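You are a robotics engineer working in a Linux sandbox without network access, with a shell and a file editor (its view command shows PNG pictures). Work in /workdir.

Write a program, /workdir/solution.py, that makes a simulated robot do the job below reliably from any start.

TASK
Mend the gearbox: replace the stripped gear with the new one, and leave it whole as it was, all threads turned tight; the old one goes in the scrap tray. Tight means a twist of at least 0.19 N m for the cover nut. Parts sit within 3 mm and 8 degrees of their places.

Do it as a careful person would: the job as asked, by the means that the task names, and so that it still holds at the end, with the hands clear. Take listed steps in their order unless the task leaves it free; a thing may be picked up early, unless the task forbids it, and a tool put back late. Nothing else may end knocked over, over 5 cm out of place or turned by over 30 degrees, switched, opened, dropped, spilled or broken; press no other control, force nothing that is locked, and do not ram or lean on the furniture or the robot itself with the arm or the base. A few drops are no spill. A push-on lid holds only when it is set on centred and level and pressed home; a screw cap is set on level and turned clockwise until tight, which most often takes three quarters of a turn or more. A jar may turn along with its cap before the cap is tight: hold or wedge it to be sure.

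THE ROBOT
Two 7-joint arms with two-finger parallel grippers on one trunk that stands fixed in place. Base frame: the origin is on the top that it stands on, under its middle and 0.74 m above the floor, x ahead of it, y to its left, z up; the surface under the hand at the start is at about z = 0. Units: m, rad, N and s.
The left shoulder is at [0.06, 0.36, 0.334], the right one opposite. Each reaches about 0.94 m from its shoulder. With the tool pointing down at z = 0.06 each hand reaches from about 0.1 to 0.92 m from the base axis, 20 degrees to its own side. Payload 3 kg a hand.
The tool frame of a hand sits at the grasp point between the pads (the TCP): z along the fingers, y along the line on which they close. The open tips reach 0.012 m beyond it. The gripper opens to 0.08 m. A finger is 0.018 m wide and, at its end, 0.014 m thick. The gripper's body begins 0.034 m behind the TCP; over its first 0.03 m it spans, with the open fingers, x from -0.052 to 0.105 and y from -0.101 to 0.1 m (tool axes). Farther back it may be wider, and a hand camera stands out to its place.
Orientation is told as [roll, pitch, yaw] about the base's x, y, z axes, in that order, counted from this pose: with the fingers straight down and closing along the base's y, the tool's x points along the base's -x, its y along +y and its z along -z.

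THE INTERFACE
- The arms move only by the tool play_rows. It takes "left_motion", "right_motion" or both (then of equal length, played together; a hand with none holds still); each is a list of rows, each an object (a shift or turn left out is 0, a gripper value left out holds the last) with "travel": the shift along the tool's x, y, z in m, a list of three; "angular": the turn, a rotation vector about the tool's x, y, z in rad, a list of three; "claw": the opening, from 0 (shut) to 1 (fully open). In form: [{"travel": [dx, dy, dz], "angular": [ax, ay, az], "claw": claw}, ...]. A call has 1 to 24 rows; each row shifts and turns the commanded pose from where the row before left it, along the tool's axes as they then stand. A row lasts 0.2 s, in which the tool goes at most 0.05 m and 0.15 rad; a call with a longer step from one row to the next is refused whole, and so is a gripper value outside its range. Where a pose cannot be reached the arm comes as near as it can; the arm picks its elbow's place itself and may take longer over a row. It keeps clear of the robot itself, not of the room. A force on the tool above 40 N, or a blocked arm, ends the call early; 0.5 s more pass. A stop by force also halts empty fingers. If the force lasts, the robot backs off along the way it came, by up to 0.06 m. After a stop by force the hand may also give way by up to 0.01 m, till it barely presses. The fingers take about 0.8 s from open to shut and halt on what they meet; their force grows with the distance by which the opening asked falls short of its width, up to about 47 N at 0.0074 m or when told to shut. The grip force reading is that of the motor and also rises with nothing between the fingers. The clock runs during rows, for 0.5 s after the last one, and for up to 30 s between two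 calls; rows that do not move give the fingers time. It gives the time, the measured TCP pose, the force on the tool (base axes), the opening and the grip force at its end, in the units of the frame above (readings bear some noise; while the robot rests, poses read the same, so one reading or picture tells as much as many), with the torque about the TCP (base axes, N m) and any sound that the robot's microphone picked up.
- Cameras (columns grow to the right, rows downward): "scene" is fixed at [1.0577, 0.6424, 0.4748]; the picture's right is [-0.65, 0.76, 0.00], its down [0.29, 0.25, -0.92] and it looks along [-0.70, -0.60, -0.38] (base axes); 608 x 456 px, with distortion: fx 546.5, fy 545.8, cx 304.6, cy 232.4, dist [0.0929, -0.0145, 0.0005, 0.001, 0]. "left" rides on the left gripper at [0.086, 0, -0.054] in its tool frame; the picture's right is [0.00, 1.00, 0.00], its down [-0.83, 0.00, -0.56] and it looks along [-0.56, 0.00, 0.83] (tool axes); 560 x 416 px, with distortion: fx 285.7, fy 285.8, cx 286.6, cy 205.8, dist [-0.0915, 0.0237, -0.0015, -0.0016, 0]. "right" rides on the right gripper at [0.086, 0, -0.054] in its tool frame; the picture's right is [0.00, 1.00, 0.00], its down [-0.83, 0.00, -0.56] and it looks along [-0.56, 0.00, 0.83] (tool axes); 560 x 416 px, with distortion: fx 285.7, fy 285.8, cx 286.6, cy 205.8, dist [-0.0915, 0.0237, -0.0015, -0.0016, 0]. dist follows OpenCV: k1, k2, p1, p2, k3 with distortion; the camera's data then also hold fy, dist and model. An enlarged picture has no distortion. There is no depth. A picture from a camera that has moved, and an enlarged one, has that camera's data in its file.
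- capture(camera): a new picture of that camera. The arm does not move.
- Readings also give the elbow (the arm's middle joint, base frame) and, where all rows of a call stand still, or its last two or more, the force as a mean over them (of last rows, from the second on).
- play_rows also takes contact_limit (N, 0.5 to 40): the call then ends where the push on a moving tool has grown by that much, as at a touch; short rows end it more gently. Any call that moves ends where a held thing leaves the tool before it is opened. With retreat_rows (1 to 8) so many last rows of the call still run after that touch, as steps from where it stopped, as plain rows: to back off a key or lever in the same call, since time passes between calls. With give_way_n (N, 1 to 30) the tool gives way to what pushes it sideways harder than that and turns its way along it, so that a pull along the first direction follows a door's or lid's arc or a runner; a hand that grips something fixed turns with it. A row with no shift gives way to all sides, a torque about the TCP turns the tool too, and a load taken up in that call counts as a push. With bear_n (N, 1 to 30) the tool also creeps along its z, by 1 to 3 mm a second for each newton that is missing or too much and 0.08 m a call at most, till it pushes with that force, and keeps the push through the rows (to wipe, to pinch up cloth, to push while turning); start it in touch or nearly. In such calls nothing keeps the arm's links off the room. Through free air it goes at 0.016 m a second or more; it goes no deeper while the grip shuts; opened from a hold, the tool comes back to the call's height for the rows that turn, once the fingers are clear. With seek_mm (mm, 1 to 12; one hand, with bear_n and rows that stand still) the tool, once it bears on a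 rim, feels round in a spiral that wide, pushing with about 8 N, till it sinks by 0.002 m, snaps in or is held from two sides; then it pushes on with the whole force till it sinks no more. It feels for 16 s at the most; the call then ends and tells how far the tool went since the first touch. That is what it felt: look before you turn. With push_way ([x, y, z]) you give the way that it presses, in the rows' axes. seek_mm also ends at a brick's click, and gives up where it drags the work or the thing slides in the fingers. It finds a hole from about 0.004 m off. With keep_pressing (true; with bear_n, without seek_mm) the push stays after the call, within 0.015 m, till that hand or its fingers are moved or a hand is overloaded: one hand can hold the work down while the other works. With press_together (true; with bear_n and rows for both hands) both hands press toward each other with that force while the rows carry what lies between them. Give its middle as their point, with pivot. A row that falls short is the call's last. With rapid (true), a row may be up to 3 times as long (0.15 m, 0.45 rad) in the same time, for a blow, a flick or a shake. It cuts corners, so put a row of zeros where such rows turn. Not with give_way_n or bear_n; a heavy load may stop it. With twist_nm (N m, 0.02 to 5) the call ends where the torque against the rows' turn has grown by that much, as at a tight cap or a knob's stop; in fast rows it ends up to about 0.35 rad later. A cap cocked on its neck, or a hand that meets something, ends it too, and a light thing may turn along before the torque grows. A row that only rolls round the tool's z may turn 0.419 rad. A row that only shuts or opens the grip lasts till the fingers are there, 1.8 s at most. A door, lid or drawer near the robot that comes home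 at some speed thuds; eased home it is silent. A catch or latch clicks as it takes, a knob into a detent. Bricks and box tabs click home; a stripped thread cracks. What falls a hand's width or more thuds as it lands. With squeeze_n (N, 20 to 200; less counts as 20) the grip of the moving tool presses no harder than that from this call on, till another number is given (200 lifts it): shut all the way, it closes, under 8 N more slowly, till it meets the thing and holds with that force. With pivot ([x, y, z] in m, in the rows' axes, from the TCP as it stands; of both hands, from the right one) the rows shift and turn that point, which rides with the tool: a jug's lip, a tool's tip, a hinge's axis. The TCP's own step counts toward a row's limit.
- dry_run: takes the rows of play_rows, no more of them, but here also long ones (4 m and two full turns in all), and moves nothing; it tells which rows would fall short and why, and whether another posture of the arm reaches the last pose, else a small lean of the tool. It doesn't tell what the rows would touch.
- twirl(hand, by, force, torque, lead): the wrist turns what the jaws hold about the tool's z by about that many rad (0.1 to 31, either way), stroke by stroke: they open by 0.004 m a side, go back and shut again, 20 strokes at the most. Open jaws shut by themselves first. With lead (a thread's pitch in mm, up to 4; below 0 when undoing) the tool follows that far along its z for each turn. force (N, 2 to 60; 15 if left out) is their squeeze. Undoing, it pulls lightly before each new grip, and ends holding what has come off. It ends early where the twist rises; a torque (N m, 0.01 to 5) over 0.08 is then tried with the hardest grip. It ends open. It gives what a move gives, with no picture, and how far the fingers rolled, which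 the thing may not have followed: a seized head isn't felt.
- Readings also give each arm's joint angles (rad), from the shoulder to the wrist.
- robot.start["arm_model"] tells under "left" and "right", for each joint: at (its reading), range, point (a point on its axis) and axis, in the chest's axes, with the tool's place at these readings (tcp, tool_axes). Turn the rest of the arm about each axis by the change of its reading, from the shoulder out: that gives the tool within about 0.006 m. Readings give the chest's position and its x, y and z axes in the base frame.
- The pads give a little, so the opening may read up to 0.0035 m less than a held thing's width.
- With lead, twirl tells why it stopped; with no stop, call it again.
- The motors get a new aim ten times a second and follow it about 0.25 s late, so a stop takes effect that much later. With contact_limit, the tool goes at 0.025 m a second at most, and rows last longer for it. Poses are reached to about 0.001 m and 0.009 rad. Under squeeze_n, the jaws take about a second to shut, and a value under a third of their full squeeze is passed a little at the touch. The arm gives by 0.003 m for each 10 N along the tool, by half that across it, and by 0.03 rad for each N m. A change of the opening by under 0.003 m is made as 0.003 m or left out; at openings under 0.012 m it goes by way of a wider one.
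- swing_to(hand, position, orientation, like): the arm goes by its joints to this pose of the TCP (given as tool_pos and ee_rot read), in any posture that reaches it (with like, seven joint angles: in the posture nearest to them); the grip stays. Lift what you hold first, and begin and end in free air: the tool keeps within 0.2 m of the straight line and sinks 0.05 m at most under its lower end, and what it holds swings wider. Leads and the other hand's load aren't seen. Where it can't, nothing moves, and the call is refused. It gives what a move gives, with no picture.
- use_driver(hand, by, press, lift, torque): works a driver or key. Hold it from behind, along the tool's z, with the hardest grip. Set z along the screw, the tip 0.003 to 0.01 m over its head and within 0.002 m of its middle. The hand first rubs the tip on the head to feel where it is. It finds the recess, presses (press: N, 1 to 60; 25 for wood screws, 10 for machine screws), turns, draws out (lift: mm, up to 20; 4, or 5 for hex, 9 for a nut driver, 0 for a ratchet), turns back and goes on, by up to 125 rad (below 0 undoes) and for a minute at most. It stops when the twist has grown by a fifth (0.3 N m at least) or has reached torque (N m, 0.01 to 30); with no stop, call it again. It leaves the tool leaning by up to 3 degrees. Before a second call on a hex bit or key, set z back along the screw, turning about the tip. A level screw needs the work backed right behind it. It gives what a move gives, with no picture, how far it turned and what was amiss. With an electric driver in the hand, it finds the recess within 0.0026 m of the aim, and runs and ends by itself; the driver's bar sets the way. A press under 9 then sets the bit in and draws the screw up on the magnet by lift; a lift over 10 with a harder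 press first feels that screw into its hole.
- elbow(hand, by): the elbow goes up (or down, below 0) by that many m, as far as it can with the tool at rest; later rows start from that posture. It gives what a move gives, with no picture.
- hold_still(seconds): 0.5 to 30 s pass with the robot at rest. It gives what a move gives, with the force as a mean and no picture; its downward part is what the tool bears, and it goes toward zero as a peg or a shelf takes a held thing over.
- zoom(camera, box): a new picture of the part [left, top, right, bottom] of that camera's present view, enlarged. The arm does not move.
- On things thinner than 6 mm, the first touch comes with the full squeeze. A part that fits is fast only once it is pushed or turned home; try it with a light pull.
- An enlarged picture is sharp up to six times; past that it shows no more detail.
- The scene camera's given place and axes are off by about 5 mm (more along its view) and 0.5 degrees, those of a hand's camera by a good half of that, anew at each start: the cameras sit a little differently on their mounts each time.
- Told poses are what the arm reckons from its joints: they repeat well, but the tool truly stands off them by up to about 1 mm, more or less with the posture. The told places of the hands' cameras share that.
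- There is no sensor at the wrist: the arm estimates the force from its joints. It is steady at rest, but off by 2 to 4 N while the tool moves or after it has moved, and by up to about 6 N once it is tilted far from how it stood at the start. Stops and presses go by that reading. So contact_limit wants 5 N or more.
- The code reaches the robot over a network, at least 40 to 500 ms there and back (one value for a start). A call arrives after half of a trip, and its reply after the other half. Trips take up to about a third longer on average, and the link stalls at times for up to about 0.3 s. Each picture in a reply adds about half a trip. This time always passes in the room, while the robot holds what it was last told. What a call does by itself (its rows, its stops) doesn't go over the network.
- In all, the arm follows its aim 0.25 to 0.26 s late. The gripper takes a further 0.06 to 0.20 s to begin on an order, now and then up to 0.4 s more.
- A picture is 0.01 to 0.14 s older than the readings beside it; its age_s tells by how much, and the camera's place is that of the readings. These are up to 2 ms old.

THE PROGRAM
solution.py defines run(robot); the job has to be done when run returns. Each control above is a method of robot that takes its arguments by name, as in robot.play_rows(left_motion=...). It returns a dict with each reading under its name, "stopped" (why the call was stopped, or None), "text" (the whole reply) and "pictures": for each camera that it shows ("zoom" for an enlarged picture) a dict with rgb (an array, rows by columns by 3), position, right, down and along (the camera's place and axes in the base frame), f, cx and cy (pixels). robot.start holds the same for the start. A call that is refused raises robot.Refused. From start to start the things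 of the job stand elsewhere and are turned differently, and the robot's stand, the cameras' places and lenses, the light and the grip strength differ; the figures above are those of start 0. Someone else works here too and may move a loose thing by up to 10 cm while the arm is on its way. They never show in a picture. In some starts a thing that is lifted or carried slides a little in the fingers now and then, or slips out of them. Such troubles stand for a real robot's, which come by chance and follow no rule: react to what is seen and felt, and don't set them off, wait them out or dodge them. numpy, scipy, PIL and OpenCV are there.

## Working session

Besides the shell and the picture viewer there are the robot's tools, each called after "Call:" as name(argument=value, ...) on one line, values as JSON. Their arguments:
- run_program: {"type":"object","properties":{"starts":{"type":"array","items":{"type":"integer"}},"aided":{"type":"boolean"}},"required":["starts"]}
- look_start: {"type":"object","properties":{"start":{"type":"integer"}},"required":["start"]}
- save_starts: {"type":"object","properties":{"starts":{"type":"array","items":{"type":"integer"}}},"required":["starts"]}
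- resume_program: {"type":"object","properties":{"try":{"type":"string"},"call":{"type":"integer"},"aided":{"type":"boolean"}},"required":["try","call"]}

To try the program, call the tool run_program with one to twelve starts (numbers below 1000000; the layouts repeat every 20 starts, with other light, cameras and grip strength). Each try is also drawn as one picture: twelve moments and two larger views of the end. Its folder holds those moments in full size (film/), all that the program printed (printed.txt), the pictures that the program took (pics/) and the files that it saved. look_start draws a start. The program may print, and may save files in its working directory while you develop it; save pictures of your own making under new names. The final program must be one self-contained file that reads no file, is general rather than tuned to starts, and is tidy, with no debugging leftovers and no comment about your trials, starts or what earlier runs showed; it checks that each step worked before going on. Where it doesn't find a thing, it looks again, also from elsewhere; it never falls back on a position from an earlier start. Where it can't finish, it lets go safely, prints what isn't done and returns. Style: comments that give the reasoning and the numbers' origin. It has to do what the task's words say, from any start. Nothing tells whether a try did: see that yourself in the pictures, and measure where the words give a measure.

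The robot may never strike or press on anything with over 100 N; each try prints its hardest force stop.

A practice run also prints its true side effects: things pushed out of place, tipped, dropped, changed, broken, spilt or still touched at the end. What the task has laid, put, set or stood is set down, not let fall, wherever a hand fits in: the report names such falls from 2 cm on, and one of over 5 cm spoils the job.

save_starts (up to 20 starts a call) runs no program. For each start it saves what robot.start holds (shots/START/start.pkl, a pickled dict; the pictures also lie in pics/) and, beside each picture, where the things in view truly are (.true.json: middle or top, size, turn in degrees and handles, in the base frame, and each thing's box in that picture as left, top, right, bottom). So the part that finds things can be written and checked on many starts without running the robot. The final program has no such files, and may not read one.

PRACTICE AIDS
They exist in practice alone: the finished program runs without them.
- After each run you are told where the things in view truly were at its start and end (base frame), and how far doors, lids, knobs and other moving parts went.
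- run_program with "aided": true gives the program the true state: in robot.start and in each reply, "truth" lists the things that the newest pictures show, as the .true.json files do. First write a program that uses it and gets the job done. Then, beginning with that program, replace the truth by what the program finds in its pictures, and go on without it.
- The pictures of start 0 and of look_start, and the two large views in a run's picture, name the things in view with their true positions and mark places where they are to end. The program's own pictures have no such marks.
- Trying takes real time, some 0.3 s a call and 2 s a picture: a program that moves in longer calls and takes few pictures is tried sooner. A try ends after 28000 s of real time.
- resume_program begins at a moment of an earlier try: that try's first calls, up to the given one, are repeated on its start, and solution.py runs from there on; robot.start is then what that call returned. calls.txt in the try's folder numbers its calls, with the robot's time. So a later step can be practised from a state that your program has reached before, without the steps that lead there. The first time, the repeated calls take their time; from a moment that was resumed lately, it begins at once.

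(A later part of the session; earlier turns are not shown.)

```bash
cd /workdir; cat src/40_vision.py src/45_find.py
```

```text
# --------------------------------------------------------------------------------------
# Seeing: the edges of a shape are drawn onto the edges in the pictures
# --------------------------------------------------------------------------------------

# The hand camera in the tool frame as the maker gives it (columns: right, down, along).
MOUNT = pose([0.086, 0, -0.054], np.array([[0, 1, 0], [-0.8269, 0, -0.5623], [-0.5623, 0, 0.8269]]).T)
MOUNT[:3, :3] = spin(turn_vector(MOUNT[:3, :3]))


class View:
    """A picture freed of distortion. T is the camera's pose in the base frame."""

    def __init__(self, picture):
        self.T = pose(picture["position"], spin(turn_vector(
            np.array([picture["right"], picture["down"], picture["along"]]).T)))
        self.f = np.array([picture["f"], picture.get("fy", picture["f"])])
        self.centre = np.array([picture["cx"], picture["cy"]])
        self.tool = self.T @ inverse(MOUNT)
        self.masks = []                         # the hand, which only hides things
        self.cast = np.ones(3)                  # how the camera renders grey
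        rgb = np.ascontiguousarray(picture["rgb"])
        valid = (rgb.max(2) > 0).astype(np.uint8) * 255           # an enlargement may have a black margin
        valid = cv2.morphologyEx(valid, cv2.MORPH_CLOSE, np.ones((1, 151), np.uint8)) \
            & cv2.morphologyEx(valid, cv2.MORPH_CLOSE, np.ones((151, 1), np.uint8))
        if picture.get("dist") is not None:
            K = np.array([[self.f[0], 0, self.centre[0]], [0, self.f[1], self.centre[1]], [0, 0, 1]])
            maps = cv2.initUndistortRectifyMap(K, np.array(picture["dist"], float), None, K,
                                               rgb.shape[1::-1], cv2.CV_32FC1)
            rgb, valid = cv2.remap(rgb, *maps, cv2.INTER_CUBIC), cv2.remap(valid, *maps, cv2.INTER_LINEAR)
        self.take(rgb, valid)

    def take(self, rgb, valid):
        self.rgb, self.size = rgb, np.array(rgb.shape[1::-1])
        self.valid = cv2.erode(valid, np.ones((7, 7), np.uint8), borderValue=0) == 255
        # The square root evens out the contrast between lit parts and those in the hand's shadow.
        self.tone = cv2.GaussianBlur(np.sqrt(rgb.astype(np.float32) + 6), (0, 0), 0.9)

    def shrunk(self, by):
        """The same view with fewer pixels."""
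        small, size = copy.copy(self), np.round(self.size * min(by, 1)).astype(int)
        small.f, small.centre = self.f * size / self.size, (self.centre + 0.5) * size / self.size - 0.5
        small.take(*(cv2.resize(image, tuple(size), interpolation=cv2.INTER_AREA)
                     for image in (self.rgb, self.valid.astype(np.uint8) * 255)))
        return small

    def colours(self):
        return cv2.GaussianBlur(self.rgb, (0, 0), 1) / self.cast

    def pixel(self, points):
        q = carry(inverse(self.T), points)
        return q[..., :2] / np.maximum(q[..., 2:], 1e-3) * self.f + self.centre

    def scale(self, point):
        """Pixels to the metre at a point."""
        return self.f[0] / max(carry(inverse(self.T), point)[2], 0.02)

    def at_height(self, point, z):
        """Where the sight line through a point meets the height z."""
        ray = point - self.T[:3, 3]
        return self.T[:3, 3] + ray * (z - self.T[2, 3]) / min(ray[2], -1e-3)

    def shows(self, points, bodies=()):
        """Which points lie in the picture, hidden neither by the hand nor by these bodies."""
        k = np.round(np.clip(self.pixel(points), 0, self.size - 1)).astype(int)
        seen = self.valid[k[:, 1], k[:, 0]] & (carry(inverse(self.T), points)[:, 2] > 0.02)
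        for body in [*bodies, *self.masks]:
            k = np.nonzero(seen)[0]
            seen[k] = ~body.hides(points[k], self.T[:3, 3])
        return seen

    def sample(self, image, points, bodies=()):
        """The image's pixels at those of the points that the view shows."""
        column, row = np.round(self.pixel(points[self.shows(points, bodies)])).astype(int).T
        return image[row, column]

    def edges(self, body, others=()):
        """The edge points of a body that this view can see, and their directions (base frame)."""
        eye = carry(inverse(body.T), self.T[:3, 3])
        rows = np.vstack([prism.edges_from(eye) for prism in body.shape])
        rows = rows[self.shows(carry(body.T, rows[:, 6:]), [body, *others])]
        return carry(body.T, rows[:, :3]), rows[:, 3:6] @ body.T[:3, :3].T

    def across(self, points, ways):
        """Pixels of edge points, and the directions across the edges there."""
        px = self.pixel(points)
        way = unit(self.pixel(points + ways * 1e-4) - px)
        return px, np.c_[-way[:, 1], way[:, 0]]

    def nearest_edges(self, px, normals, reach):
        """For each pixel: how far along its normal the likeliest edge lies, and how clear that is (0 to 1)."""
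        steps = np.arange(-math.ceil(reach) - 2, math.ceil(reach) + 2.1, 0.5)
        line = px[:, None] + steps[:, None] * normals[:, None]
        side = np.c_[normals[:, 1], -normals[:, 0]][:, None]
        a, b, c = (cv2.remap(self.tone, (line + k * side).astype(np.float32), None, cv2.INTER_LINEAR,
                             borderMode=cv2.BORDER_REPLICATE) for k in (-1, 0, 1))
        profile = (a + b + c) / 3
        slope = np.linalg.norm(profile[:, 2:] - profile[:, :-2], axis=2)
        slant = np.linalg.norm(c - a, axis=2)[:, 1:-1] / 2          # an edge that runs another way
        left, middle, right = slope[:, :-2], slope[:, 1:-1], slope[:, 2:]
        steps = steps[2:-2]
        # Grain alone gives slopes of about 0.1 in these units.
        clear = middle ** 2 / (middle ** 2 + 0.25 ** 2) * (middle > 1.3 * slant[:, 1:-1])
        merit = clear * middle ** 0.3 * np.exp(-(steps / reach) ** 2) * ((middle >= left) & (middle > right))
        k, rows = merit.argmax(1), np.arange(len(px))
        low, peak, high = left[rows, k], middle[rows, k], right[rows, k]
        offset = steps[k] + 0.25 * np.clip((high - low) / np.maximum(2 * peak - low - high, 1e-6), -1, 1)
        return offset, clear[rows, k] * (merit[rows, k] > 0)


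CLEAR = 0.6                         # a match that leaves no doubt
FREE = np.eye(6)                    # shifts along x, y, z, then turns about them
FLAT = FREE[:, [0, 1, 5]]           # a thing that stands on a level surface of known height
LEVEL = FREE[:, [0, 1, 2, 5]]
SPIN = FREE[:, [5]]


def pixel_rates(view, points, normals):
    """Pixels along each normal for a metre's shift of its point (base axes)."""
    q = carry(inverse(view.T), points)
    n = normals * view.f
    return np.c_[n, -(n * q[:, :2]).sum(1) / q[:, 2]] / q[:, 2:] @ view.T[:3, :3].T


def twisted(T, step):
    return pose(T[:3, 3] + step[:3], spin(step[3:]) @ T[:3, :3])


def edge_gaps(view, points, ways, reach):
    """Pixels and normals of edge points, their gaps (px) to the edges seen within reach (m),
    and weights that drop the strays."""
    px, normals = view.across(points, ways)
    reach = min(max(reach * view.scale(points.mean(0)), 1.5), 30)
    gap, clear = view.nearest_edges(px, normals, reach)
    return px, normals, gap, clear / (1 + (gap / (0.45 * reach)) ** 2) ** 2


def agreement(view, points, ways):
    """Per edge point: whether the picture has an edge within 0.35 mm (1 px at least), from 0 to 1."""
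    near = max(0.35 * MM * view.scale(points.mean(0)), 1.0)
    gap, clear = view.nearest_edges(*view.across(points, ways), 2 * near)
    return clear * np.exp(-0.5 * (gap / near) ** 2)


def match(views, body, others=()):
    """The share of the body's visible edges that the pictures bear out, in the direction where it is
    least: some straight line in the room mustn't pass for a part. A true pose gives 0.6 to 0.85,
    a wrong one seldom over 0.4; a body that is nearly all hidden gives little."""
    borne_out, expected = np.zeros((2, 2)), 1e-6 * np.eye(2)
    for view in views:
        points, ways = view.edges(body, others)
        if len(points):
            normals = view.across(points, ways)[1]
            borne_out += normals.T @ (normals * agreement(view, points, ways)[:, None])
            expected += normals.T @ normals
    visible = np.trace(expected) / sum(len(prism.edges) for prism in body.shape)
    return float(np.linalg.eigvals(np.linalg.solve(expected, borne_out)).real.min() * min(visible / 0.2, 1))


def fit(views, body, freedom=FREE, reach=2 * MM, others=()):
    """Moves the body, within its freedom, till its edges lie on those in the views.
    The search narrows from reach to half a millimetre. Returns the match."""
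    for width in np.geomspace(reach, 0.5 * MM, 4):
        seen = [(v, carry(inverse(body.T), p), w @ body.T[:3, :3])
                for v in views for p, w in [v.edges(body, others)] if len(p) > 8]
        for _ in range(3 if seen else 0):
            # A weak pull towards no change (1 px for 3 mm or 0.1 rad) tames what the edges leave open.
            H, g = np.diag([1 / (3 * MM)] * 3 + [10] * 3) ** 2, np.zeros(6)
            for view, own, ways in seen:
                points = carry(body.T, own)
                _, normals, gap, weight = edge_gaps(view, points, ways @ body.T[:3, :3].T, width)
                rate = pixel_rates(view, points, normals)
                J = np.c_[rate, np.cross(points - body.T[:3, 3], rate)]
                H, g = H + J.T @ (J * weight[:, None]), g + J.T @ (gap * weight)
            body.T = twisted(body.T, freedom @ np.linalg.solve(freedom.T @ H @ freedom, freedom.T @ g))
    return match(views, body, others)


def best_of(found):
    """Of these (match, pose), the best."""
    return max(found, key=lambda f: f[0])


def leading(found, count):
    """Of these (match, pose), the poses of the best few."""
    return [T for _, T in sorted(found, key=lambda f: -f[0])[:count]]


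def refine(views, part, T, freedom, reach, others, shakes=16):
    """The part's best match near T, and its pose. Teeth and lobes are tried in four phases,
    and a fit that is not clearly right is shaken, since it may have caught on the wrong edges."""
    best, dice = (-1.0, T), np.random.default_rng(0)
    phases = 4 if part.teeth else 1
    for k in range(phases + shakes):
        start = T
        if k >= phases:
            if best[0] > 0.66:
                break
            shake = freedom @ freedom.T @ dice.normal(0, [reach] * 3 + [1.5 * reach / part.radius] * 3)
            start = twisted(best[1], shake - np.r_[np.cross(shake[3:], best[1][:3, :3] @ part.middle), 0, 0, 0])
        body = Body(part.shape, start @ pose(R=about_z(k % 4 * math.pi / 2 / part.teeth if part.teeth else 0.0)))
        score = fit(views, body, freedom, reach, others)
        if score > best[0]:
            best = score, body.T
    return best


def calibrate(views, poses, body):
    """The camera's true mount, from views of one body that stands level at a known height.
    poses are the body's poses as fitted in each view alone. Sets the views' and the body's pose."""
    height, x = body.T[2, 3], np.r_[np.zeros(6), body.T[:2, 3], heading(body.T)]
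    for reach in (1.0 * MM, 0.7 * MM, 0.5 * MM):
        sightings = []
        for view, T in zip(views, poses):
            points, ways = view.edges(Body(body.shape, T))
            px, normals, gap, weight = edge_gaps(view, points, ways, reach)
            # The points of a view share the error of the arm's pose, so together they count as six of 0.2 mm.
            weight = np.sqrt(6 * weight / (weight.sum() + 1)) / (0.2 * MM * view.scale(T[:3, 3]))
            sightings.append((view, carry(inverse(T), points), px + gap[:, None] * normals, normals, weight))

        def misfit(x):
            body.T = pose([x[6], x[7], height], about_z(x[8]))
            for view in views:
                view.T = view.tool @ twisted(MOUNT, x[:6])
            gaps = [((view.pixel(carry(body.T, own)) - px) * normals).sum(1) * weight
                    for view, own, px, normals, weight in sightings]
            return np.concatenate(gaps + [x[:3] / (3 * MM), x[3:6] / 0.005])    # how far mounts are said to be off

        x = least_squares(misfit, x, x_scale=MM).x
        misfit(x)
        poses = [body.T] * len(views)
    return twisted(MOUNT, x[:6])


# --------------------------------------------------------------------------------------
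# Finding: colour says where to look, the edges say whether the part is there
# --------------------------------------------------------------------------------------

CELL = 3 * MM
BENCH = np.stack(np.meshgrid(np.arange(0.05, 1.0, CELL), np.arange(-0.14, 0.55, CELL), indexing="ij"), -1)


def likeness(rgb, colour):
    """How near each pixel comes to a colour, from 0 to 1. Strong colours vary more than grey does,
    and the hue of a dark pixel is mostly grain and stray light."""
    total = (rgb + 1.0).sum(-1)
    spread = (0.035 + 0.25 * np.linalg.norm(colour - GREY)) ** 2 + (5 / total) ** 2
    return np.exp(-(((rgb + 1.0) / total[..., None] - colour) ** 2).sum(-1) / spread)


def on_bench(view, image, height, others):
    """An image laid out on the level BENCH grid at that height; 0 where the view doesn't show the grid."""
    points = np.dstack([BENCH, np.full(BENCH.shape[:2], height)])
    laid = cv2.remap(image.astype(np.float32), view.pixel(points).astype(np.float32), None, cv2.INTER_LINEAR)
    return laid * view.shows(points.reshape(-1, 3), others).reshape(laid.shape)


def looks_like(view, part):
    """Per pixel, a sign of the part. A nut has nearly the board's hue, but it is
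    0.3 to 0.6 times as light, and shows its brass insert when it lies on something dark."""
    colours = view.colours()
    if part.shape is not NUT:
        return likeness(colours, part.colour)
    light = colours.sum(2) / np.median(colours.sum(2)[view.valid])
    return np.clip((0.75 - light) / 0.35, 0, 1) + 2 * likeness(colours, np.array(BRASS)) ** 2


def likely_spots(view, part, floor, others, count, chance=1.0):
    """The places where the part, lying on that floor, would best explain the picture, as (strength,
    place, floor). chance weighs the places on the BENCH grid."""
    height, size = floor + part.middle[2], min(part.radius, 0.05) / CELL
    signs = on_bench(view, looks_like(view, part), height, others)
    peaks = (cv2.GaussianBlur(signs, (0, 0), 0.5 * size) - cv2.GaussianBlur(signs, (0, 0), 1.5 * size)) * chance
    spots = []
    while len(spots) < count and peaks.max() > 0.01:
        best = BENCH.reshape(-1, 2)[peaks.argmax()]
        spots.append((peaks.max(), np.r_[best, height], floor))
        peaks[np.linalg.norm(BENCH - best, axis=2) < 1.3 * size * CELL] = 0
    return spots


def edge_ways(view, blur):
    """Per pixel, the doubled angle of the edges within about blur (px), as a vector of length 0 to 1.
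    Clutter of all directions cancels out in it."""
    slope = (cv2.Sobel(view.tone, cv2.CV_32F, 1, 0) + 1j * cv2.Sobel(view.tone, cv2.CV_32F, 0, 1)) / 8
    ways = (slope ** 2).sum(2) / ((np.abs(slope) ** 2).sum(2) + 0.2 ** 2) * view.valid
    return cv2.GaussianBlur(np.dstack([ways.real, ways.imag]).astype(np.float32), (0, 0), blur)


def slide(view, ways, signs, part, T, span, others):
    """Shifts the part's rough shape from T, level and by up to span, to where its edges run like
    the picture's and enclose most signs of it. Returns how well they do there, and the pose."""
    points, directions = view.edges(Body(part.rough, T), others)
    if len(points) < 20:
        return 0.0, T
    steps = np.linspace(-span, span, 2 * math.ceil(min(span / MM, 14)) + 1)
    shifts = np.stack(np.meshgrid(steps, steps, 0.0), -1).reshape(-1, 3)

    def sampled(image, points):
        q = (carry(inverse(view.T), points) + (shifts @ view.T[:3, :3])[:, None]).astype(np.float32)
        px = q[..., :2] / q[..., 2:] * view.f.astype(np.float32) + view.centre.astype(np.float32)
        return cv2.remap(image, px, None, cv2.INTER_LINEAR)

    normals = view.across(points, directions)[1]
    merit = (sampled(ways, points).view(np.complex64)[..., 0] @ (normals[:, 0] - 1j * normals[:, 1]) ** 2).real
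    if part.teeth:
        inside = carry(T, 0.85 * part.surface[::len(part.surface) // 60] + 0.15 * part.middle)
        merit *= (0.2 + sampled(signs, inside).mean(1)) ** 2
    return merit.max() / (len(points) + 0.25 * sum(len(prism.edges) for prism in part.rough)), shifted(T, shifts[merit.argmax()])


def has_colour(view, part, T):
    """Whether the picture has enough of the part's colour where the part would be at T."""
    within = np.zeros(view.valid.shape, np.uint8)
    cv2.fillConvexPoly(within, cv2.convexHull(view.pixel(carry(T, part.corners)).clip(-2000, 2000).astype(np.int32)), 1)
    right = likeness(view.colours()[(within > 0) & view.valid], part.colour) > 0.3
    return right.sum() > part.coloured * len(right)


def find(view, part, spot, floor, others, rests=None):
    """Tries every way in which the part may rest on that floor near the spot.
    Returns the best match and its pose."""
    # The ways are tried in steps, so the larger the part, the coarser the picture has to be.
    # Teeth would stand in the wrong phase, so at first they are blurred away.
    grain = 0.4 * MM + part.radius / 100
    blur = part.radius / 18 if part.teeth else grain
    rough, coarse = (view.shrunk(1 / (view.scale(spot) * size)) for size in (blur, grain))
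    ways, signs = edge_ways(rough, 1.0 if part.teeth else 1.5), np.minimum(looks_like(rough, part), 1).astype(np.float32)
    found = []
    for R in part.rests if rests is None else rests:
        height = floor - ((part.corners - part.middle) @ R.T)[:, 2].min()
        T = pose(view.at_height(spot, height) - R @ part.middle, R)
        found.append(slide(rough, ways, signs, part, T, 0.45 * part.radius + 6 * MM, others))
    # Some ways show more clean edges than others, so the best of each lean gets its chance too.
    starts = leading(found, 6)
    starts += [T for T in {round(lean(T), 1): T for T in leading(found, len(found))[::-1]}.values()
               if not any(T is start for start in starts)]
    # What is hidden changes as a body slides, so these slide once more.
    starts = [slide(rough, ways, signs, part, T, 0.15 * part.radius, others)[1] for T in starts]
    found = [refine([coarse], part, T, FREE, 4 * grain, others, shakes=0) for T in starts]
    found = [refine([view], part, T, FREE, 2 * MM, others, shakes=0) for T in leading(found, 3)]
    score, T = refine([view], part, best_of(found)[1], FREE, 2 * MM, others)
    # One view is vague about distance and small leans, so standing on the floor wins if it matches nearly as well.
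    if lean(T) < 0.2:
        upright = stood(pose(view.at_height(carry(T, part.middle), floor + part.middle[2]), T[:3, :3]), floor)
        standing = refine([view], part, upright, FLAT, 2 * MM, others, shakes=0)
        score, T = standing if standing[0] > score - 0.02 else (score, T)
    in_sight = view.shows(carry(T, part.corners), others).mean()
    return score * min(in_sight / 0.6, 1) * has_colour(view, part, T), T


def tooth_phase(views, shape, T, others):
    """The match and pose of a pinion that stands at T and is turned by an unknown angle."""
    tries = []
    for angle in np.linspace(0, 2 * math.pi / PINION_TEETH, 6, endpoint=False):
        body = Body(shape, T @ pose(R=about_z(angle)))
        tries.append((fit(views, body, SPIN, 1.2 * MM, others), body.T))
    return best_of(tries)
```

```bash
cd /workdir; cat src/50_arm.py
```

```text
# --------------------------------------------------------------------------------------
# The arms
# --------------------------------------------------------------------------------------

class Trouble(Exception):
    """The job can't go on."""


class Slipped(Exception):
    """The part has left the fingers."""


# From the arm's model: the left shoulder, and the last joint's range (-3.65 to 2.08) less 0.2.
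# The rest of the circle can be reached too, but only with the elbow swung out.
SHOULDER = np.array([0.06, 0.36, 0.334])
WRIST_LOW, WRIST_HIGH = -3.45, 1.88
WRIST_RADIUS = 0.065
MOST_TILT = math.radians(55)
HOME = [0.5, 0.25, 0.35]        # free air on all sides
CARRY = 0.165           # TCP height at which the longest held part clears the studs by 2 cm
HOVER = 0.045           # this far back from a grip, the part is in the middle of the hand's picture
PLAY = 16 * MM          # the fingers open by this much more than a part's width
EMPTY = 6.5 * MM        # an opening that is less than any grip, and more than a bare shaft
SQUEEZE = 40            # N; holds every part, and all of them are rigid
TOUCH = 6               # N; just over what the force reading drifts by in a move
SLOW, CREEP = 0.02, 2 * MM      # steps of a row; at CREEP the late stop adds only some 8 N to a touch


def facing(T):
    """The bearing of a tool pose from the left shoulder."""
    return math.atan2(T[1, 3] - SHOULDER[1], T[0, 3] - SHOULDER[0])


def tool_down(p, yaw):
    return pose(p, about_z(yaw) @ TOOL_DOWN)


def usual_grasps(part, T):
    """The tool poses that take a part at T from above its head, as it must be held for fitting."""
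    return [T @ tool_down(part.grip, math.radians(yaw)) for yaw in range(0, 360, 15 if part.teeth else 180)]


def with_wrist(p, angle):
    """The tool straight down at p, with the last joint at that angle."""
    return tool_down(p, facing(pose(p)) + angle)


def plumb(T):
    """The tool pose T, turned to point straight down."""
    return pose(T[:3, 3], shortest_turn(T[:3, 2], -UP) @ T[:3, :3])


def tilt(T):
    return math.pi - lean(T)


def wrist_angle(T):
    """What the last joint reads with the elbow up and the tool at T, pointing more or less down."""
    middle = (WRIST_LOW + WRIST_HIGH) / 2
    return middle + wrap(heading(plumb(T)) + math.pi - facing(T) - middle)


def wrist_point(T):
    """The wrist lies 0.207 m behind the TCP and 0.088 m off the tool's axis, on the shoulder's side."""
    behind = backed(T, 0.207)[:3, 3]
    inward = SHOULDER - behind
    return behind + 0.088 * unit(inward - inward @ T[:3, 2] * T[:3, 2])


def in_reach(T):
    """The elbow's range lets the wrist be 0.20 to 0.72 m from the shoulder."""
    return 0.22 < np.linalg.norm(wrist_point(T) - SHOULDER) < 0.705


def eased(T):
    """T, leant towards or away from the shoulder by as little as brings it into reach."""
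    across = about_z(facing(T))[:, 1]
    leant = (pose(T[:3, 3], spin(across * math.radians(d)) @ T[:3, :3]) for d in sorted(range(-36, 37, 2), key=abs))
    return next(filter(in_reach, leant), T)


def hand_boxes(opening):
    """The low and high corners of boxes round the hand's half with y > 0, measured in the scene camera's
    pictures. All but the finger's two have 4 mm to spare."""
    w = opening / MM / 2
    return MM * np.array([
        [(-9, w, -10), (9, w + 14, 12)],            # fingertip
        [(-11, w + 3, -34), (11, w + 28, -10)],     # knuckle
        [(-25, 0, -55), (25, 105, -30)],            # body
        [(-30, 0, -100), (30, 108, -51)],
        [(-57, 0, -88), (0, 21, -35)],              # box on its back
        [(0, 0, -104), (79, 11, -60)],              # camera's bracket
        [(65, 0, -92), (112, 20, -42)],             # camera
        [(-64, 0, -260), (64, 64, -96)]]).swapaxes(0, 1)


def clearance(T, opening, points):
    """The least distance, up to 2 cm, from the hand at T to these points."""
    low, high = hand_boxes(opening)
    q = carry(inverse(T), points)
    q[:, 1] = np.abs(q[:, 1])
    q = q[((q > low.min(0) - 0.02) & (q < high.max(0) + 0.02)).all(1)]
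    gaps = np.maximum(np.maximum(low[:, None] - q, q - high[:, None]), 0)
    return math.sqrt((gaps ** 2).sum(2).min(initial=0.02 ** 2))


def off_floor(T, opening, floor):
    """Whether the fingers stay 2 mm over that floor, and the rest of the hand over the board."""
    low, high = hand_boxes(opening)
    low[:, 1] = -high[:, 1]
    heights = T[2, 3] + np.minimum(low * T[2, :3], high * T[2, :3]).sum(1)
    return heights[:2].min() > floor + 2 * MM and heights[2:].min() > BOARD + MM


def room(T, opening, obstacles, floor):
    """The clearance on the last of the way to the tool pose T; 0 if the hand can't get there."""
    # A few of the points are enough to rule most poses out.
    if not (off_floor(T, opening, floor) and clearance(T, opening, obstacles[::23]) > 0
            and in_reach(T) and in_reach(backed(T, HOVER))):
        return 0.0
    wrist = wrist_point(T)
    at_wrist = min(np.linalg.norm(obstacles - wrist, axis=1).min(), wrist[2] - BOARD) - WRIST_RADIUS
    return min(at_wrist, *(clearance(backed(T, by), opening, obstacles) for by in (0, HOVER / 2, HOVER)))


def pinches(part):
    """Grips with the pads upright, for a part that can't be taken in the usual way, as (cost, tool pose,
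    width). They serve to fetch it out of a corner and to turn it towards upright, which the cost measures."""
    points, axis = carry(part.T, part.surface), part.T[:3, 2]
    targets = [carry(part.T, [0, 0, (prism.z0 + prism.z1) / 2]) for prism in part.shape]
    targets.append(points[points[:, 2] > points[:, 2].max() - 2 * MM].mean(0) - 8 * MM * UP)
    bearing = math.atan2(axis[1], axis[0]) if part.teeth else heading(part.T)
    # Over the board, the hand can lean by 30 degrees with its camera down and by 45 with it up.
    dips = [TOOL_DOWN @ spin([0, dip, 0]) for dip in np.radians([-30, -25, -15, 0, 15, 25, 35, 40, 45, 50])]
    for target, yaw, dip in itertools.product(targets, np.radians(range(0, 360, 10)), dips):
        T = pose(target, about_z(bearing + yaw) @ dip)
        left = math.acos(min(1, max(R[2] @ T[:3, :3].T @ axis for R in dips[:-1])))     # the lean when put down
        q = carry(inverse(T), points)
        for x, z in itertools.product(MM * np.array([0, -5, 5]), MM * np.array([0, -4, -8, -11])):
            inside = np.minimum(9 * MM - np.abs(q[:, 0] - x), 11 * MM - np.abs(q[:, 2] - z - MM))
            y, firm = q[inside > 0, 1], q[inside > 2 * MM, 1]           # what lies between the pads
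            if len(firm) > 12 and np.ptp(y) < 0.064:
                shift = pose([x, (y.min() + y.max()) / 2, z])
                if clearance(shift, np.ptp(y) + 5 * MM, q) > MM:
                    # Pads that touch only with their edges make the part turn, or squeeze it out.
                    edgy = max(0, (np.ptp(y) - np.ptp(firm)) / MM - 0.6)
                    yield 12 * left + 8 * min(edgy, 2) + (abs(x) - z) / 0.01, T @ shift, np.ptp(y)


class Arm:
    """One arm with its gripper and camera. at is the measured pose of the TCP, aim the commanded one."""

    def __init__(self, robot, side):
        self.robot, self.side = robot, side
        self.held, self.in_hand = None, None        # the part in the fingers, and its pose in the tool frame
        self.mount, self.cast = MOUNT, np.ones(3)
        self.lens = robot.start["pictures"][side]
        self.read(robot.start)
        self.aim, self.elbow_up = self.at, self.joints

    def read(self, reply):
        readings = {name: reply[f"{self.side}_{name}"] for name in
                    ("tool_pos", "ee_rot", "force", "wrist_torque", "gripper_width", "joint angles")}
        self.at = pose(readings["tool_pos"], Rotation.from_euler("xyz", readings["ee_rot"]).as_matrix() @ TOOL_DOWN)
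        self.load = np.array([readings["force"][2], readings["wrist_torque"][2]])
        self.opening, self.joints = readings["gripper_width"], list(readings["joint angles"])
        self.wrist = self.joints[6]
        if self.held:
            self.held.T = self.at @ self.in_hand

    def play(self, rows, **options):
        """Plays the rows. Returns whether they were stopped."""
        stopped, start = False, self.at
        while rows and not stopped:
            reply = self.robot.play_rows(**{f"{self.side}_motion": rows[:24]}, **options)
            self.read(reply)
            rows, stopped = rows[24:], bool(reply["stopped"])
        if stopped:
            # The next rows count from where the tool got to. Fingers that have lost a part shut meanwhile.
            self.read(self.robot.play_rows(**{f"{self.side}_motion": [{}] * 3}))
            self.aim = self.at
        if self.held and self.opening < EMPTY:
            self.held.T = shifted(self.held.T, (start - self.at)[:3, 3] / 2)    # it fell somewhere on the way
            self.held = None
            raise Slipped
        return stopped

    def row(self, goal):
        """One row from the aim to the goal. Shifts count in whole tenths of a millimetre,
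        so the aim keeps track of the rounding and the next row makes up for it."""
        step = inverse(self.aim) @ goal
        travel, angular = step[:3, 3].round(4), turn_vector(step[:3, :3]).round(3)
        self.aim = self.aim @ pose(travel, spin(angular))
        return {"travel": travel.tolist(), "angular": angular.tolist()}

    def rows_to(self, goal, step):
        """Rows along a straight line to the goal. The wrist turns the way that
        its range allows, but doesn't go the long way round for a small change."""
        start = self.aim
        swing = turn_vector(shortest_turn(start[:3, 2], goal[:3, 2]))
        roll = heading(inverse(pose(R=spin(swing) @ start[:3, :3])) @ goal)
        change = wrist_angle(goal) - self.wrist - wrap(wrist_angle(start) - self.wrist)
        change = wrap(change) if abs(wrap(change)) < 0.3 else change
        self.wrist += change
        expected = facing(start) - facing(goal) - change
        roll = expected + wrap(roll - expected)
        shift = goal[:3, 3] - start[:3, 3]
        count = max(1, math.ceil(np.linalg.norm(shift) / step), math.ceil(math.hypot(*swing, roll) / 0.14))
        return [self.row(pose(start[:3, 3] + s * shift, spin(s * swing) @ start[:3, :3] @ about_z(s * roll)))
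                for s in np.linspace(0, 1, count + 1)[1:]]

    def reach(self, *goals, step=0.035, opening=None):
        """Moves through free air by way of the goals. Returns whether the tool has arrived."""
        for _ in range(3):
            # Still rows keep the corners square, and let the arm settle before its pose is read.
            rows = [row for goal in goals for row in self.rows_to(goal, step) + [{}]] + [{}]
            if opening is not None and not self.held:
                rows[0]["claw"] = min(opening / 0.08, 1.0)
            if self.play(rows):
                raise Trouble("the arm has met something on its way")
            if alike(self.aim, self.at, 2 * MM, 0.03):
                off = inverse(self.aim) @ self.at
                # Each move ends some 0.3 mm off at random, so only half of what is seen counts as drift.
                self.aim = self.aim @ pose(off[:3, 3] / 2, spin(turn_vector(off[:3, :3]) / 2))
                return True
            self.aim, goals = self.at, goals[-1:]
        return False

    def go(self, *goals, **options):
        if not self.reach(*goals, **options):
            raise Trouble("the arm can't get to a place")

    def wound_up(self):
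        """Whether the first and third joints have turned against each other towards their ends
        (2.86), as they do when the elbow passes over the shoulder. With a part in the hand that is put up with."""
        return max(abs(self.joints[0]), abs(self.joints[2])) > 1.6 and not self.held

    def unwind(self):
        """Swings the arm, high over the bench, back into the posture that it started in."""
        self.reach(self.lifted(self.aim), eased(shifted(plumb(self.aim), UP * (HOME[2] - self.aim[2, 3]))))
        with contextlib.suppress(self.robot.Refused):
            self.read(self.robot.swing_to(hand=self.side, position=HOME, orientation=[0, 0, 0], like=self.elbow_up))
        self.aim = self.at

    def lifted(self, T):
        """T, raised till the hand and what it holds are above everything on the bench."""
        rise = max(CARRY - T[2, 3], OVER_STUDS + 0.01 - self.held.lowest(T @ self.in_hand) if self.held else 0, 0)
        return eased(shifted(T, rise * UP))

    def travel(self, goal, opening=None):
        """Goes up, across with the tool pointing down, and down to the goal."""
        if np.linalg.norm((goal - self.aim)[:2, 3]) > 0.015 or abs(wrist_angle(goal) - wrist_angle(self.aim)) > 0.3:
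            for again in (False, True):
                if again or self.wound_up():
                    self.unwind()
                way = [self.aim]
                for T in map(self.lifted, (self.aim, plumb(self.aim), plumb(goal), goal)):
                    if not alike(T, way[-1], 3 * MM, 0.1):
                        way.append(T)
                if len(way) == 1 or self.reach(*way[1:], opening=opening) and not self.wound_up():
                    break
        self.go(goal, opening=opening)

    def feel(self, goal, step=CREEP, limit=TOUCH):
        """Moves towards the goal till the tool touches something. Returns whether it did."""
        return self.play(self.rows_to(goal, step) + [{}], contact_limit=limit)

    def seek(self):
        """With the held part resting on the tip of a stud or shaft, feels round till it slips over that."""
        self.play([{}] * 5, bear_n=8, seek_mm=3)
        self.aim = self.at

    def roll(self, angle, sink=0.0, rate=0.4, about=(0, 0, 0), **options):
        """Turns the tool about its own axis, or about one beside that, at rate (rad a row)
        while it advances by sink. Returns whether it was stopped."""
        axis, shares = self.aim @ pose(about), np.linspace(0, 1, math.ceil(abs(angle) / rate) + 1)[1:]
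        goals = [axis @ pose([0, 0, s * sink], about_z(s * angle)) @ inverse(pose(about)) for s in shares]
        return self.play([self.row(goal) for goal in goals], **options)

    def shut(self, squeeze=SQUEEZE):
        self.play([{"claw": 0.0}], squeeze_n=squeeze)

    def open(self, opening):
        self.held = None
        self.play([{"claw": min(opening / 0.08, 1.0)}])

    def hold(self, part):
        self.held, self.in_hand = part, inverse(self.at) @ part.T

    def unload(self, opening):
        """Opens the fingers. Returns the upward force and the twist that they bore till then.
        These readings have a zero that shifts with each move of the arm, but not with the fingers'."""
        loaded = self.load
        self.open(opening)
        return loaded - self.load

    def look(self, points=None):
        """A view from the hand's camera, enlarged round these points if there are any."""
        size, box = np.array(self.lens["rgb"].shape[1::-1]), None
        if points is not None:
            q = carry(inverse(self.at @ self.mount), points)
            ray = (q[:, :2] / np.maximum(q[:, 2:], 0.02)).clip(-1.2, 1.2)
            ray *= 1 + self.lens["dist"][0] * (ray ** 2).sum(1, keepdims=True)
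            px = (ray * self.lens["f"] + [self.lens["cx"], self.lens["cy"]]).clip(0, size)
            share = max(1.15 * (np.ptp(px, axis=0) / size).max(), 1 / 6)     # past six times there is no more detail
            corner = ((px.min(0) + px.max(0) - share * size) / 2).clip(0, size * (1 - share))
            box = np.r_[corner, corner + share * size].astype(int).tolist() if share < 0.9 else None
        reply = self.robot.zoom(camera=self.side, box=box) if box else self.robot.capture(camera=self.side)
        view = View(reply["pictures"]["zoom" if box else self.side])
        # The picture's axes give the tool's turn more finely than the readings do.
        view.tool = pose(self.at[:3, 3], view.tool[:3, :3])
        view.T, view.cast = view.tool @ self.mount, self.cast
        view.masks = [Body(hand_shape(self.opening), view.tool @ HAND_AXES)]
        return view
```

```bash
cd /workdir; sed -n 1,340p src/60_job.py
```

```text
# --------------------------------------------------------------------------------------
# The job
# --------------------------------------------------------------------------------------

LEAD = 1 * MM / (2 * math.pi)   # per rad: the studs' thread has a pitch of 1 mm, and a nut runs six turns on it
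STROKE = math.radians(300)      # the last joint's range allows this much at a time
THREAD_TOP = BOARD + 97 * MM    # where a nut's foot rests before the thread has caught
EXPECTED = 0.85         # a part that can hardly be anywhere else needs only this share of the usual match
SEATED = 1.8 * MM       # heights are measured to about 1 mm; what isn't seated stands 3 mm or more too high
TIPS_UP = 0.45          # a nut that is let go with less lean drops onto its foot; the other parts do so from more
TIGHT = 0.28            # N m: half as much again as asked; the pads slip at 0.4 to 0.55
# Hand poses (x, y, yaw) from which the bench is seen from all sides.
LOOKOUTS = [(0.47, 0.12, 0.0), (0.5, 0.12, -math.pi), (0.62, 0.2, -1.6), (0.65, 0.04, 1.2), (0.76, 0.15, -math.pi)]


def meshing(seat, teeth, pinion):
    """The seat's pose, turned so that a wheel on it has a gap where the pinion has a tooth."""
    line = math.atan2(*(pinion - seat)[1::-1, 3])
    phase = (heading(pinion) - line - math.pi) * PINION_TEETH
    return pose(seat[:3, 3], about_z(line + (math.pi - phase) / teeth))


def around(point, radius):
    return point + radius * np.vstack([np.eye(3), -np.eye(3)])


class Job:
    def __init__(self, robot):
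        self.robot, self.arm = robot, Arm(robot, "left")
        self.frame, self.tray, self.cover, self.output = frame(), tray(), cover(), output_gear()
        self.old, self.new = middle_gear("stripped gear", BROWN, 0.75), middle_gear("new gear", GREY)
        self.nuts = [nut("first nut"), nut("second nut")]
        self.seats = {self.cover: COVER_SEAT, self.output: OUTPUT_SEAT, self.old: MIDDLE_SEAT,
                      self.new: MIDDLE_SEAT, **dict(zip(self.nuts, NUT_SEATS))}
        self.fitted = set(self.seats) - {self.new}      # the parts that are in the gearbox
        self.pinions = {}                               # for a gear: the pinion that it must mesh with, in the frame
        self.side_view = None
        self.bare = np.zeros(BENCH.shape[:2], bool)     # where the board was bare when last seen
        self.board_colour = None
        self.fence = np.zeros((0, 3))                   # points that keep the hand off the leaflet

    def others(self, part):
        return [p for p in (self.frame, self.tray, *self.seats) if p is not part and p.T is not None]

    def obstacles(self, part):
        return np.vstack([self.fence] + [carry(p.T, p.surface) for p in self.others(part)])

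    # ---- Looking ---------------------------------------------------------------------

    def stations(self, point):
        """Tool poses from which the camera faces the point from 0.28 m. Those across
        the gearbox come first, since they see into it and, with the flat ones, under it."""
        obstacles = self.obstacles(None)
        for dip, yaw in [*itertools.product((0, -20), (-90, 90)), *itertools.product((0, -20), (0, 180, -45, 135, 45, -135))]:
            R = about_z(heading(self.frame.T) + math.radians(yaw)) @ TOOL_DOWN @ spin([0, math.radians(dip), 0])
            T = self.arm.lifted(pose(point - R @ (MOUNT[:3, 3] + 0.28 * MOUNT[:3, 2]), R))
            if room(T, 0.08, obstacles, BOARD) > 0.015:
                yield T

    def look_out(self, near=None, first=0):
        """Wide views: from all round a given place, if there is one, then of the whole bench."""
        close = [] if near is None else list(self.stations(np.r_[near[:2], 0.04]))[:7]
        for station in close + [eased(tool_down([x, y, 0.3], yaw)) for x, y, yaw in LOOKOUTS[first:] + LOOKOUTS[:first]]:
            self.arm.travel(station, 0.08)
            yield self.arm.look()

    def spots(self, view, part):
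        """The likeliest places of a part in a wide view. One that has gone missing is
        most likely within 10 cm of where it was, and may lie at any level of the gearbox."""
        others = self.others(part)
        if part.T is None or part is self.tray:
            return likely_spots(view, part, BOARD, others, 3)
        chance = 0.2 + np.exp(-0.5 * (np.linalg.norm(BENCH - part.centre()[:2], axis=2) / 0.1) ** 2)
        on_frame = (np.abs((BENCH - self.frame.T[:2, 3]) @ self.frame.T[:2, :2]) < [0.09, 0.035]).all(2)
        high = [spot for rise in (0.005, 0.027, 0.048) for spot in likely_spots(view, part, DECK + rise, others, 2, chance * on_frame)]
        return sorted(likely_spots(view, part, BOARD, others, 4, chance) + high, key=lambda spot: -spot[0])[:7]

    def search(self, part, views=None):
        """Finds a part in the first of the wide views that shows it, however it lies."""
        others = self.others(part)
        twins = [p.centre() for p in others if p.shape is part.shape]
        for wide in views or self.look_out(part.centre()):
            best = (part.enough, None, None)
            for _, spot, floor in self.spots(wide, part):
                close = self.arm.look(around(spot, 1.6 * part.radius))
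                score, T = find(close, part, spot, floor, others)
                if score > best[0] and all(np.linalg.norm(carry(T, part.middle) - twin) > 0.012 for twin in twins):
                    best = score, T, close
                if best[0] > CLEAR:
                    break
            if best[2] and self.confirm(part, *best[1:]):
                return
        raise Trouble(f"the {part.name} is nowhere to be seen")

    def confirm(self, part, T, first):
        """Looks from another side at what the first view showed at T: a print or a shadow won't
        pass for the part twice, and two views give its depth. Returns whether it is there."""
        if part is self.tray:           # nothing else is like it, and the arm has little room round it
            part.T = T
            return True
        others, centre, corners = self.others(part), carry(T, part.middle), carry(T, part.corners)

        def merit(station):
            eye = (station @ MOUNT)[:3, 3]
            hidden = np.any([other.hides(corners + MM * UP, eye) for other in others], axis=0).mean()
            return min(np.linalg.norm(unit(eye - centre) - unit(first.T[:3, 3] - centre)), 0.6) - hidden

        self.arm.travel(max(self.stations(centre), key=merit, default=self.arm.aim))
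        second = self.arm.look(around(centre, part.radius + 12 * MM))
        score, again = refine([second], part, T, FREE, 3 * MM, others, shakes=0)
        if score < CLEAR:
            score, again = best_of([(score, again), find(second, part, centre, part.lowest(T), others)])
        if score < 0.9 * part.enough or np.linalg.norm(carry(again, part.middle) - centre) > 0.02:
            return False
        centre = crossing([(first.T[:3, 3], centre), (second.T[:3, 3], carry(again, part.middle))])
        part.T = best_of(refine([first, second], part, shifted(S, centre - carry(S, part.middle)), FREE, 2 * MM, others, 0)
                         for S in (T, again))[1]
        # It may have fallen back onto its shaft or stud.
        off = inverse(self.frame.T @ self.seats[part]) @ part.T
        self.fitted.discard(part)
        if lean(off) < 0.08 and np.linalg.norm(off[:2, 3]) < 2.5 * MM and abs(off[2, 3]) < 0.02:
            self.fitted.add(part)
        return True

    def see(self, part, freedom=FREE):
        """Measures a part near where it is thought to be. Returns whether it is there."""
        view = self.arm.look(carry(part.T, part.corners + 6 * MM * np.sign(part.corners - part.middle)))
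        others = self.others(part)
        score, T = refine([view], part, part.T, freedom, 2.5 * MM, others)
        if score < CLEAR:
            # A round part that lies another way matches in part, so all ways have to compete.
            rests = [part.T[:3, :3]] + (part.rests if part.teeth and part not in self.fitted else [])
            score, T = best_of([(score, T), find(view, part, part.centre(), part.lowest(), others, rests)])
        if score > part.enough:
            part.T = T
        return score > part.enough

    def centre_on(self, part, wrist):
        """Takes the open hand, which is round a nut on its stud, onto the nut's axis and to that angle of
        the last joint. On the way it looks from two opposite sides, which cancels the camera's errors."""
        views = []
        for angle in (wrist - math.copysign(math.pi, wrist), wrist):
            self.arm.roll(wrist_angle(self.arm.aim) - angle)
            views.append(self.arm.look(around(part.centre(), part.radius + 5 * MM)))
        score, T = refine(views, part, part.T, LEVEL, 2.5 * MM, self.others(part))
        if score > EXPECTED * part.enough:
            part.T = T
            self.arm.go(with_wrist(carry(T, part.grip), wrist), step=SLOW)
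        return score > EXPECTED * part.enough

    def see_held(self):
        """Measures how the part sits in the fingers now. Returns whether that could be seen."""
        part = self.arm.held
        view = self.arm.look(around(part.centre(), part.radius + 5 * MM))
        # If it has slid, it has most likely slid down.
        found = []
        for slid in (0, 4, 8):
            found.append(refine([view], part, shifted(part.T, -slid * MM * UP), FREE, 2 * MM, []))
            if found[-1][0] > CLEAR:
                break
        score, T = best_of(found)
        if score > EXPECTED * part.enough:
            part.T = T
            self.arm.hold(part)
        return score > EXPECTED * part.enough

    def see_frame(self):
        """Measures the frame, which stands loose and creeps under small pushes."""
        view = self.arm.look(carry(self.frame.T, self.frame.corners))
        others = self.others(self.frame)
        score, T = refine([view], self.frame, self.frame.T, FLAT, 2.5 * MM, others)
        if score < self.frame.enough:
            return None
        # One view is vague along its line of sight; the one from the side makes up for that while it holds.
        if self.side_view and np.linalg.norm((T - self.frame.T)[:3, 3]) < 0.7 * MM:
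            body = Body(FRAME, T)
            fit([view, self.side_view], body, FLAT, 1 * MM, others)
            T = body.T
        self.place_frame(T)
        return view

    def place_frame(self, T):
        for part in self.fitted:
            part.T = T @ (self.seats[part] if part.T is None else inverse(self.frame.T) @ part.T)
        self.frame.T = T

    def find_gearbox(self, views):
        """Finds the frame with all that is in it."""
        box = gearbox([(part, self.seats[part]) for part in self.fitted])
        held = [self.arm.held] if self.arm.held else []
        for view in views:
            for _, spot, _ in likely_spots(view, box, BOARD, held, 2):
                score, T = find(view, box, spot, BOARD, held)
                if score > box.enough:
                    # Its two ends are much alike. Once it is known which is which, they don't swap.
                    angle = heading(T)
                    if self.frame.T is not None:
                        angle = heading(self.frame.T) + wrap(angle - heading(self.frame.T), math.pi)
                    self.place_frame(pose([*T[:2, 3], BOARD], about_z(angle)))
                    self.side_view = None
                    return
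        raise Trouble("the gearbox is nowhere to be seen")

    def survey(self):
        """Finds the things, and the camera's true place on the hand."""
        right = Arm(self.robot, "right")
        right.go(shifted(right.aim, UP * (0.45 - right.aim[2, 3])), tool_down([0.45, -0.3, 0.45], 0), step=0.045)
        if not any(self.calibrate(self.look_out(first=first)) for first in range(3)):
            raise Trouble("the pictures of the gearbox don't agree")
        self.search(self.new, self.noting(self.look_out()))
        self.search(self.tray, self.noting(self.look_out(first=1)))

    def calibrate(self, wide_views):
        """Finds the gearbox and turns the camera round it: whatever then seems to move is the mount's
        error. It also learns grey from the cover. Returns whether the pictures agreed."""
        self.find_gearbox(wide_views)
        box = gearbox([(part, self.seats[part]) for part in self.fitted])
        box.T = self.frame.T
        views = [self.arm.look(carry(box.T, box.corners))]
        for angle in np.linspace(WRIST_HIGH - 0.3, WRIST_LOW + 0.3, 4):
            self.arm.travel(with_wrist([*box.T[:2, 3], 0.2], angle))
            views.append(self.arm.look(carry(box.T, box.corners)))
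        mount = calibrate(views, [find(v, box, box.centre(), BOARD, [], [box.T[:3, :3]])[1] for v in views], box)
        # Only the boss on the cover, which is off centre, tells the gearbox's ends apart.
        ends = (box.T, box.T @ pose(R=about_z(math.pi)))
        score, T = best_of((match(views, Body(COVER[1:], T @ COVER_SEAT)), T) for T in ends)
        if min(score, match(views, box)) < box.enough:
            return False
        self.place_frame(refine(views, box, T, FLAT, 1 * MM, [], shakes=0)[1])
        plate = carry(T, [(x * MM, y * MM, 90 * MM) for x in (-55, -45, 30, 40, 50) for y in (-12, 0, 12)])
        grey = np.median(np.vstack([view.sample(view.rgb, plate) for view in views]), axis=0)
        self.arm.mount, self.arm.cast = mount, grey / grey.mean()
        ring = carry(T, along_outline(slab(230, 130, 20) * MM, 5 * MM)[0] @ np.eye(3)[:2])
        board = np.median(np.vstack([view.sample(view.rgb, ring, [box]) for view in views]), axis=0) / self.arm.cast
        self.board_colour = board / board.sum()
        return True

    def note_board(self, view):
        """Notes where the view shows bare board: coloured as round the gearbox, and as light as its surroundings."""
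        others, colours = self.others(None), view.colours()
        light = cv2.GaussianBlur(view.rgb[..., 1], (0, 0), 1)
        even = np.abs(light / (cv2.medianBlur(light, 61) + 1.0) - 1) < 0.25
        bare = on_bench(view, even & (likeness(colours, self.board_colour) > 0.5), BOARD, others) > 0.9
        self.bare = np.where(on_bench(view, view.valid, BOARD, others) > 0.9, bare, self.bare)
        # The leaflet stands just behind the board's right edge, and leans away from it.
        edge = np.percentile(BENCH[self.bare][:, 1], 0.5) - 0.015 if self.bare.any() else 0.0
        self.fence = np.array([(x, edge - 0.3 * z, z) for x in np.arange(0.1, 1, 0.01) for z in np.arange(0, 0.3, 0.01)])

    def noting(self, views):
        for view in views:
            self.note_board(view)
            yield view

    def inspect(self):
        """Looks into the gearbox from the side, and measures the frame."""
        for _ in range(3):
            sides = [tool_down([*self.frame.T[:2, 3], CARRY], heading(self.frame.T) + a) for a in (-1.57, 1.57)]
            self.arm.travel(min(sides, key=lambda T: abs(wrist_angle(T) + 0.8)), 0.06)
            self.side_view = None
            self.side_view = self.see_frame()
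            if self.side_view:
                return
            self.find_gearbox(self.look_out(self.frame.centre()))
        raise Trouble("the frame can't be measured")

    # ---- Choosing poses --------------------------------------------------------------

    def handiest(self, options, part, floor=BOARD, least=1.5 * MM):
        """Of these (cost, tool pose, width), the pose and width that have room and that
        lean and turn the hand least. Both are None if the hand can get to none."""
        obstacles, aim, best = self.obstacles(part), self.arm.aim, (math.inf, None, None)
        options = [(cost + 3 * tilt(T), T, width) for cost, T, width in options if tilt(T) < MOST_TILT]
        for cost, T, width in sorted(options, key=lambda option: option[0]):
            if cost >= best[0]:
                break
            gap = room(T, width + PLAY, obstacles, floor)
            if gap > least:
                wrist = wrist_angle(T)
                cost += 0.1 * abs(wrist - wrist_angle(aim)) + 0.5 * np.linalg.norm(T[:3, 2] - aim[:3, 2])
                cost += 2 * (not WRIST_LOW < wrist < WRIST_HIGH) + 3 * max(0, 1 - gap / 0.015)
                if cost < best[0]:
                    best = cost, T, width
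        return best[1:]

    def grasp_for(self, part, missed):
        """The tool pose at which to take a part, unlike those that have missed, and the width there."""
        if part in self.nuts and part in self.fitted:
            return with_wrist(carry(part.T, part.grip), WRIST_LOW + math.pi), part.width
        # Small measured leans are the measurement's own error.
        T = part.T if lean(part.T) > 0.06 else stood(part.T, part.T[2, 3])
        usual = [(0, tool, part.width) for tool in usual_grasps(part, T)]
        for options in (usual, [] if part in self.fitted else pinches(part)):
            options = [option for option in options if not any(alike(option[1], miss, 6 * MM, 0.3) for miss in missed)]
            grasp, width = self.handiest(options, part, part.lowest())
            if grasp is not None:
                break
        return grasp, width

    def parking(self):
        """The tool pose that puts the held part on bare board, near the gearbox but out of the way.
        The part comes down as nearly upright as the hand's lean allows, and then tips onto its
        foot or its side; a nut that lay on its head is upright after two such goes."""
        part, in_hand, width = self.arm.held, self.arm.in_hand, self.arm.opening
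        margin = cv2.distanceTransform(self.bare.astype(np.uint8), cv2.DIST_L2, 5) * CELL
        spots = sorted(BENCH[::4, ::4][margin[::4, ::4] > 0.03], key=lambda s: np.linalg.norm(s - self.frame.T[:2, 3]))
        taken = KDTree(np.vstack([carry(p.T, p.corners)[:, :2] for p in self.others(part)]))
        obstacles, down = self.obstacles(part), plumb(self.arm.aim)[:3, :3]
        righting = turn_vector(shortest_turn(down @ in_hand[:3, 2], UP))

        def free(T):
            outline = carry(T @ in_hand, part.corners[::3])[:, :2]
            cells = np.round((outline - BENCH[0, 0]) / CELL).astype(int).clip(0, np.array(margin.shape) - 1)
            # 5 cm between the parts lets the open fingers in at any of them.
            if margin[cells[:, 0], cells[:, 1]].min() < 0.015 or taken.query(outline)[0].min() < 0.05:
                return False
            # It must be possible to take it again: from above if it stands, else from the other side.
            rest = T @ in_hand
            if lean(rest) < TIPS_UP:
                again = usual_grasps(part, stood(rest, BOARD))
            else:
                again = [pose(T[:3, 3], about_z(math.pi) @ T[:3, :3])]
            return any(room(tool, width + PLAY, obstacles, BOARD - 2 * MM) > 0.01 for tool in again)

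        for angle in np.arange(min(np.linalg.norm(righting), MOST_TILT), -MOST_TILT, -0.05):
            R = spin(unit(righting) * angle) @ down
            height = BOARD - part.lowest(pose(R=R) @ in_hand)
            for spot in spots if off_floor(pose(height * UP, R), width + PLAY, BOARD - 2 * MM) else ():
                tools = [pose([*spot, height], about_z(turn) @ R) for turn in np.radians(range(0, 360, 30))]
                tool, _ = self.handiest([(0, T, width) for T in filter(free, tools)], part, BOARD - 2 * MM, 0.012)
                if tool is not None:
                    return tool
        raise Trouble(f"there is no free place for the {part.name}")

    # ---- Taking and putting down -----------------------------------------------------

    def approach(self, part, missed):
        """Brings the open hand before the part, wherever that is by now. Returns the grasp and the width there."""
        sightings, searched = 0, False
        for attempt in range(8):
            grasp, width = self.grasp_for(part, missed)
```

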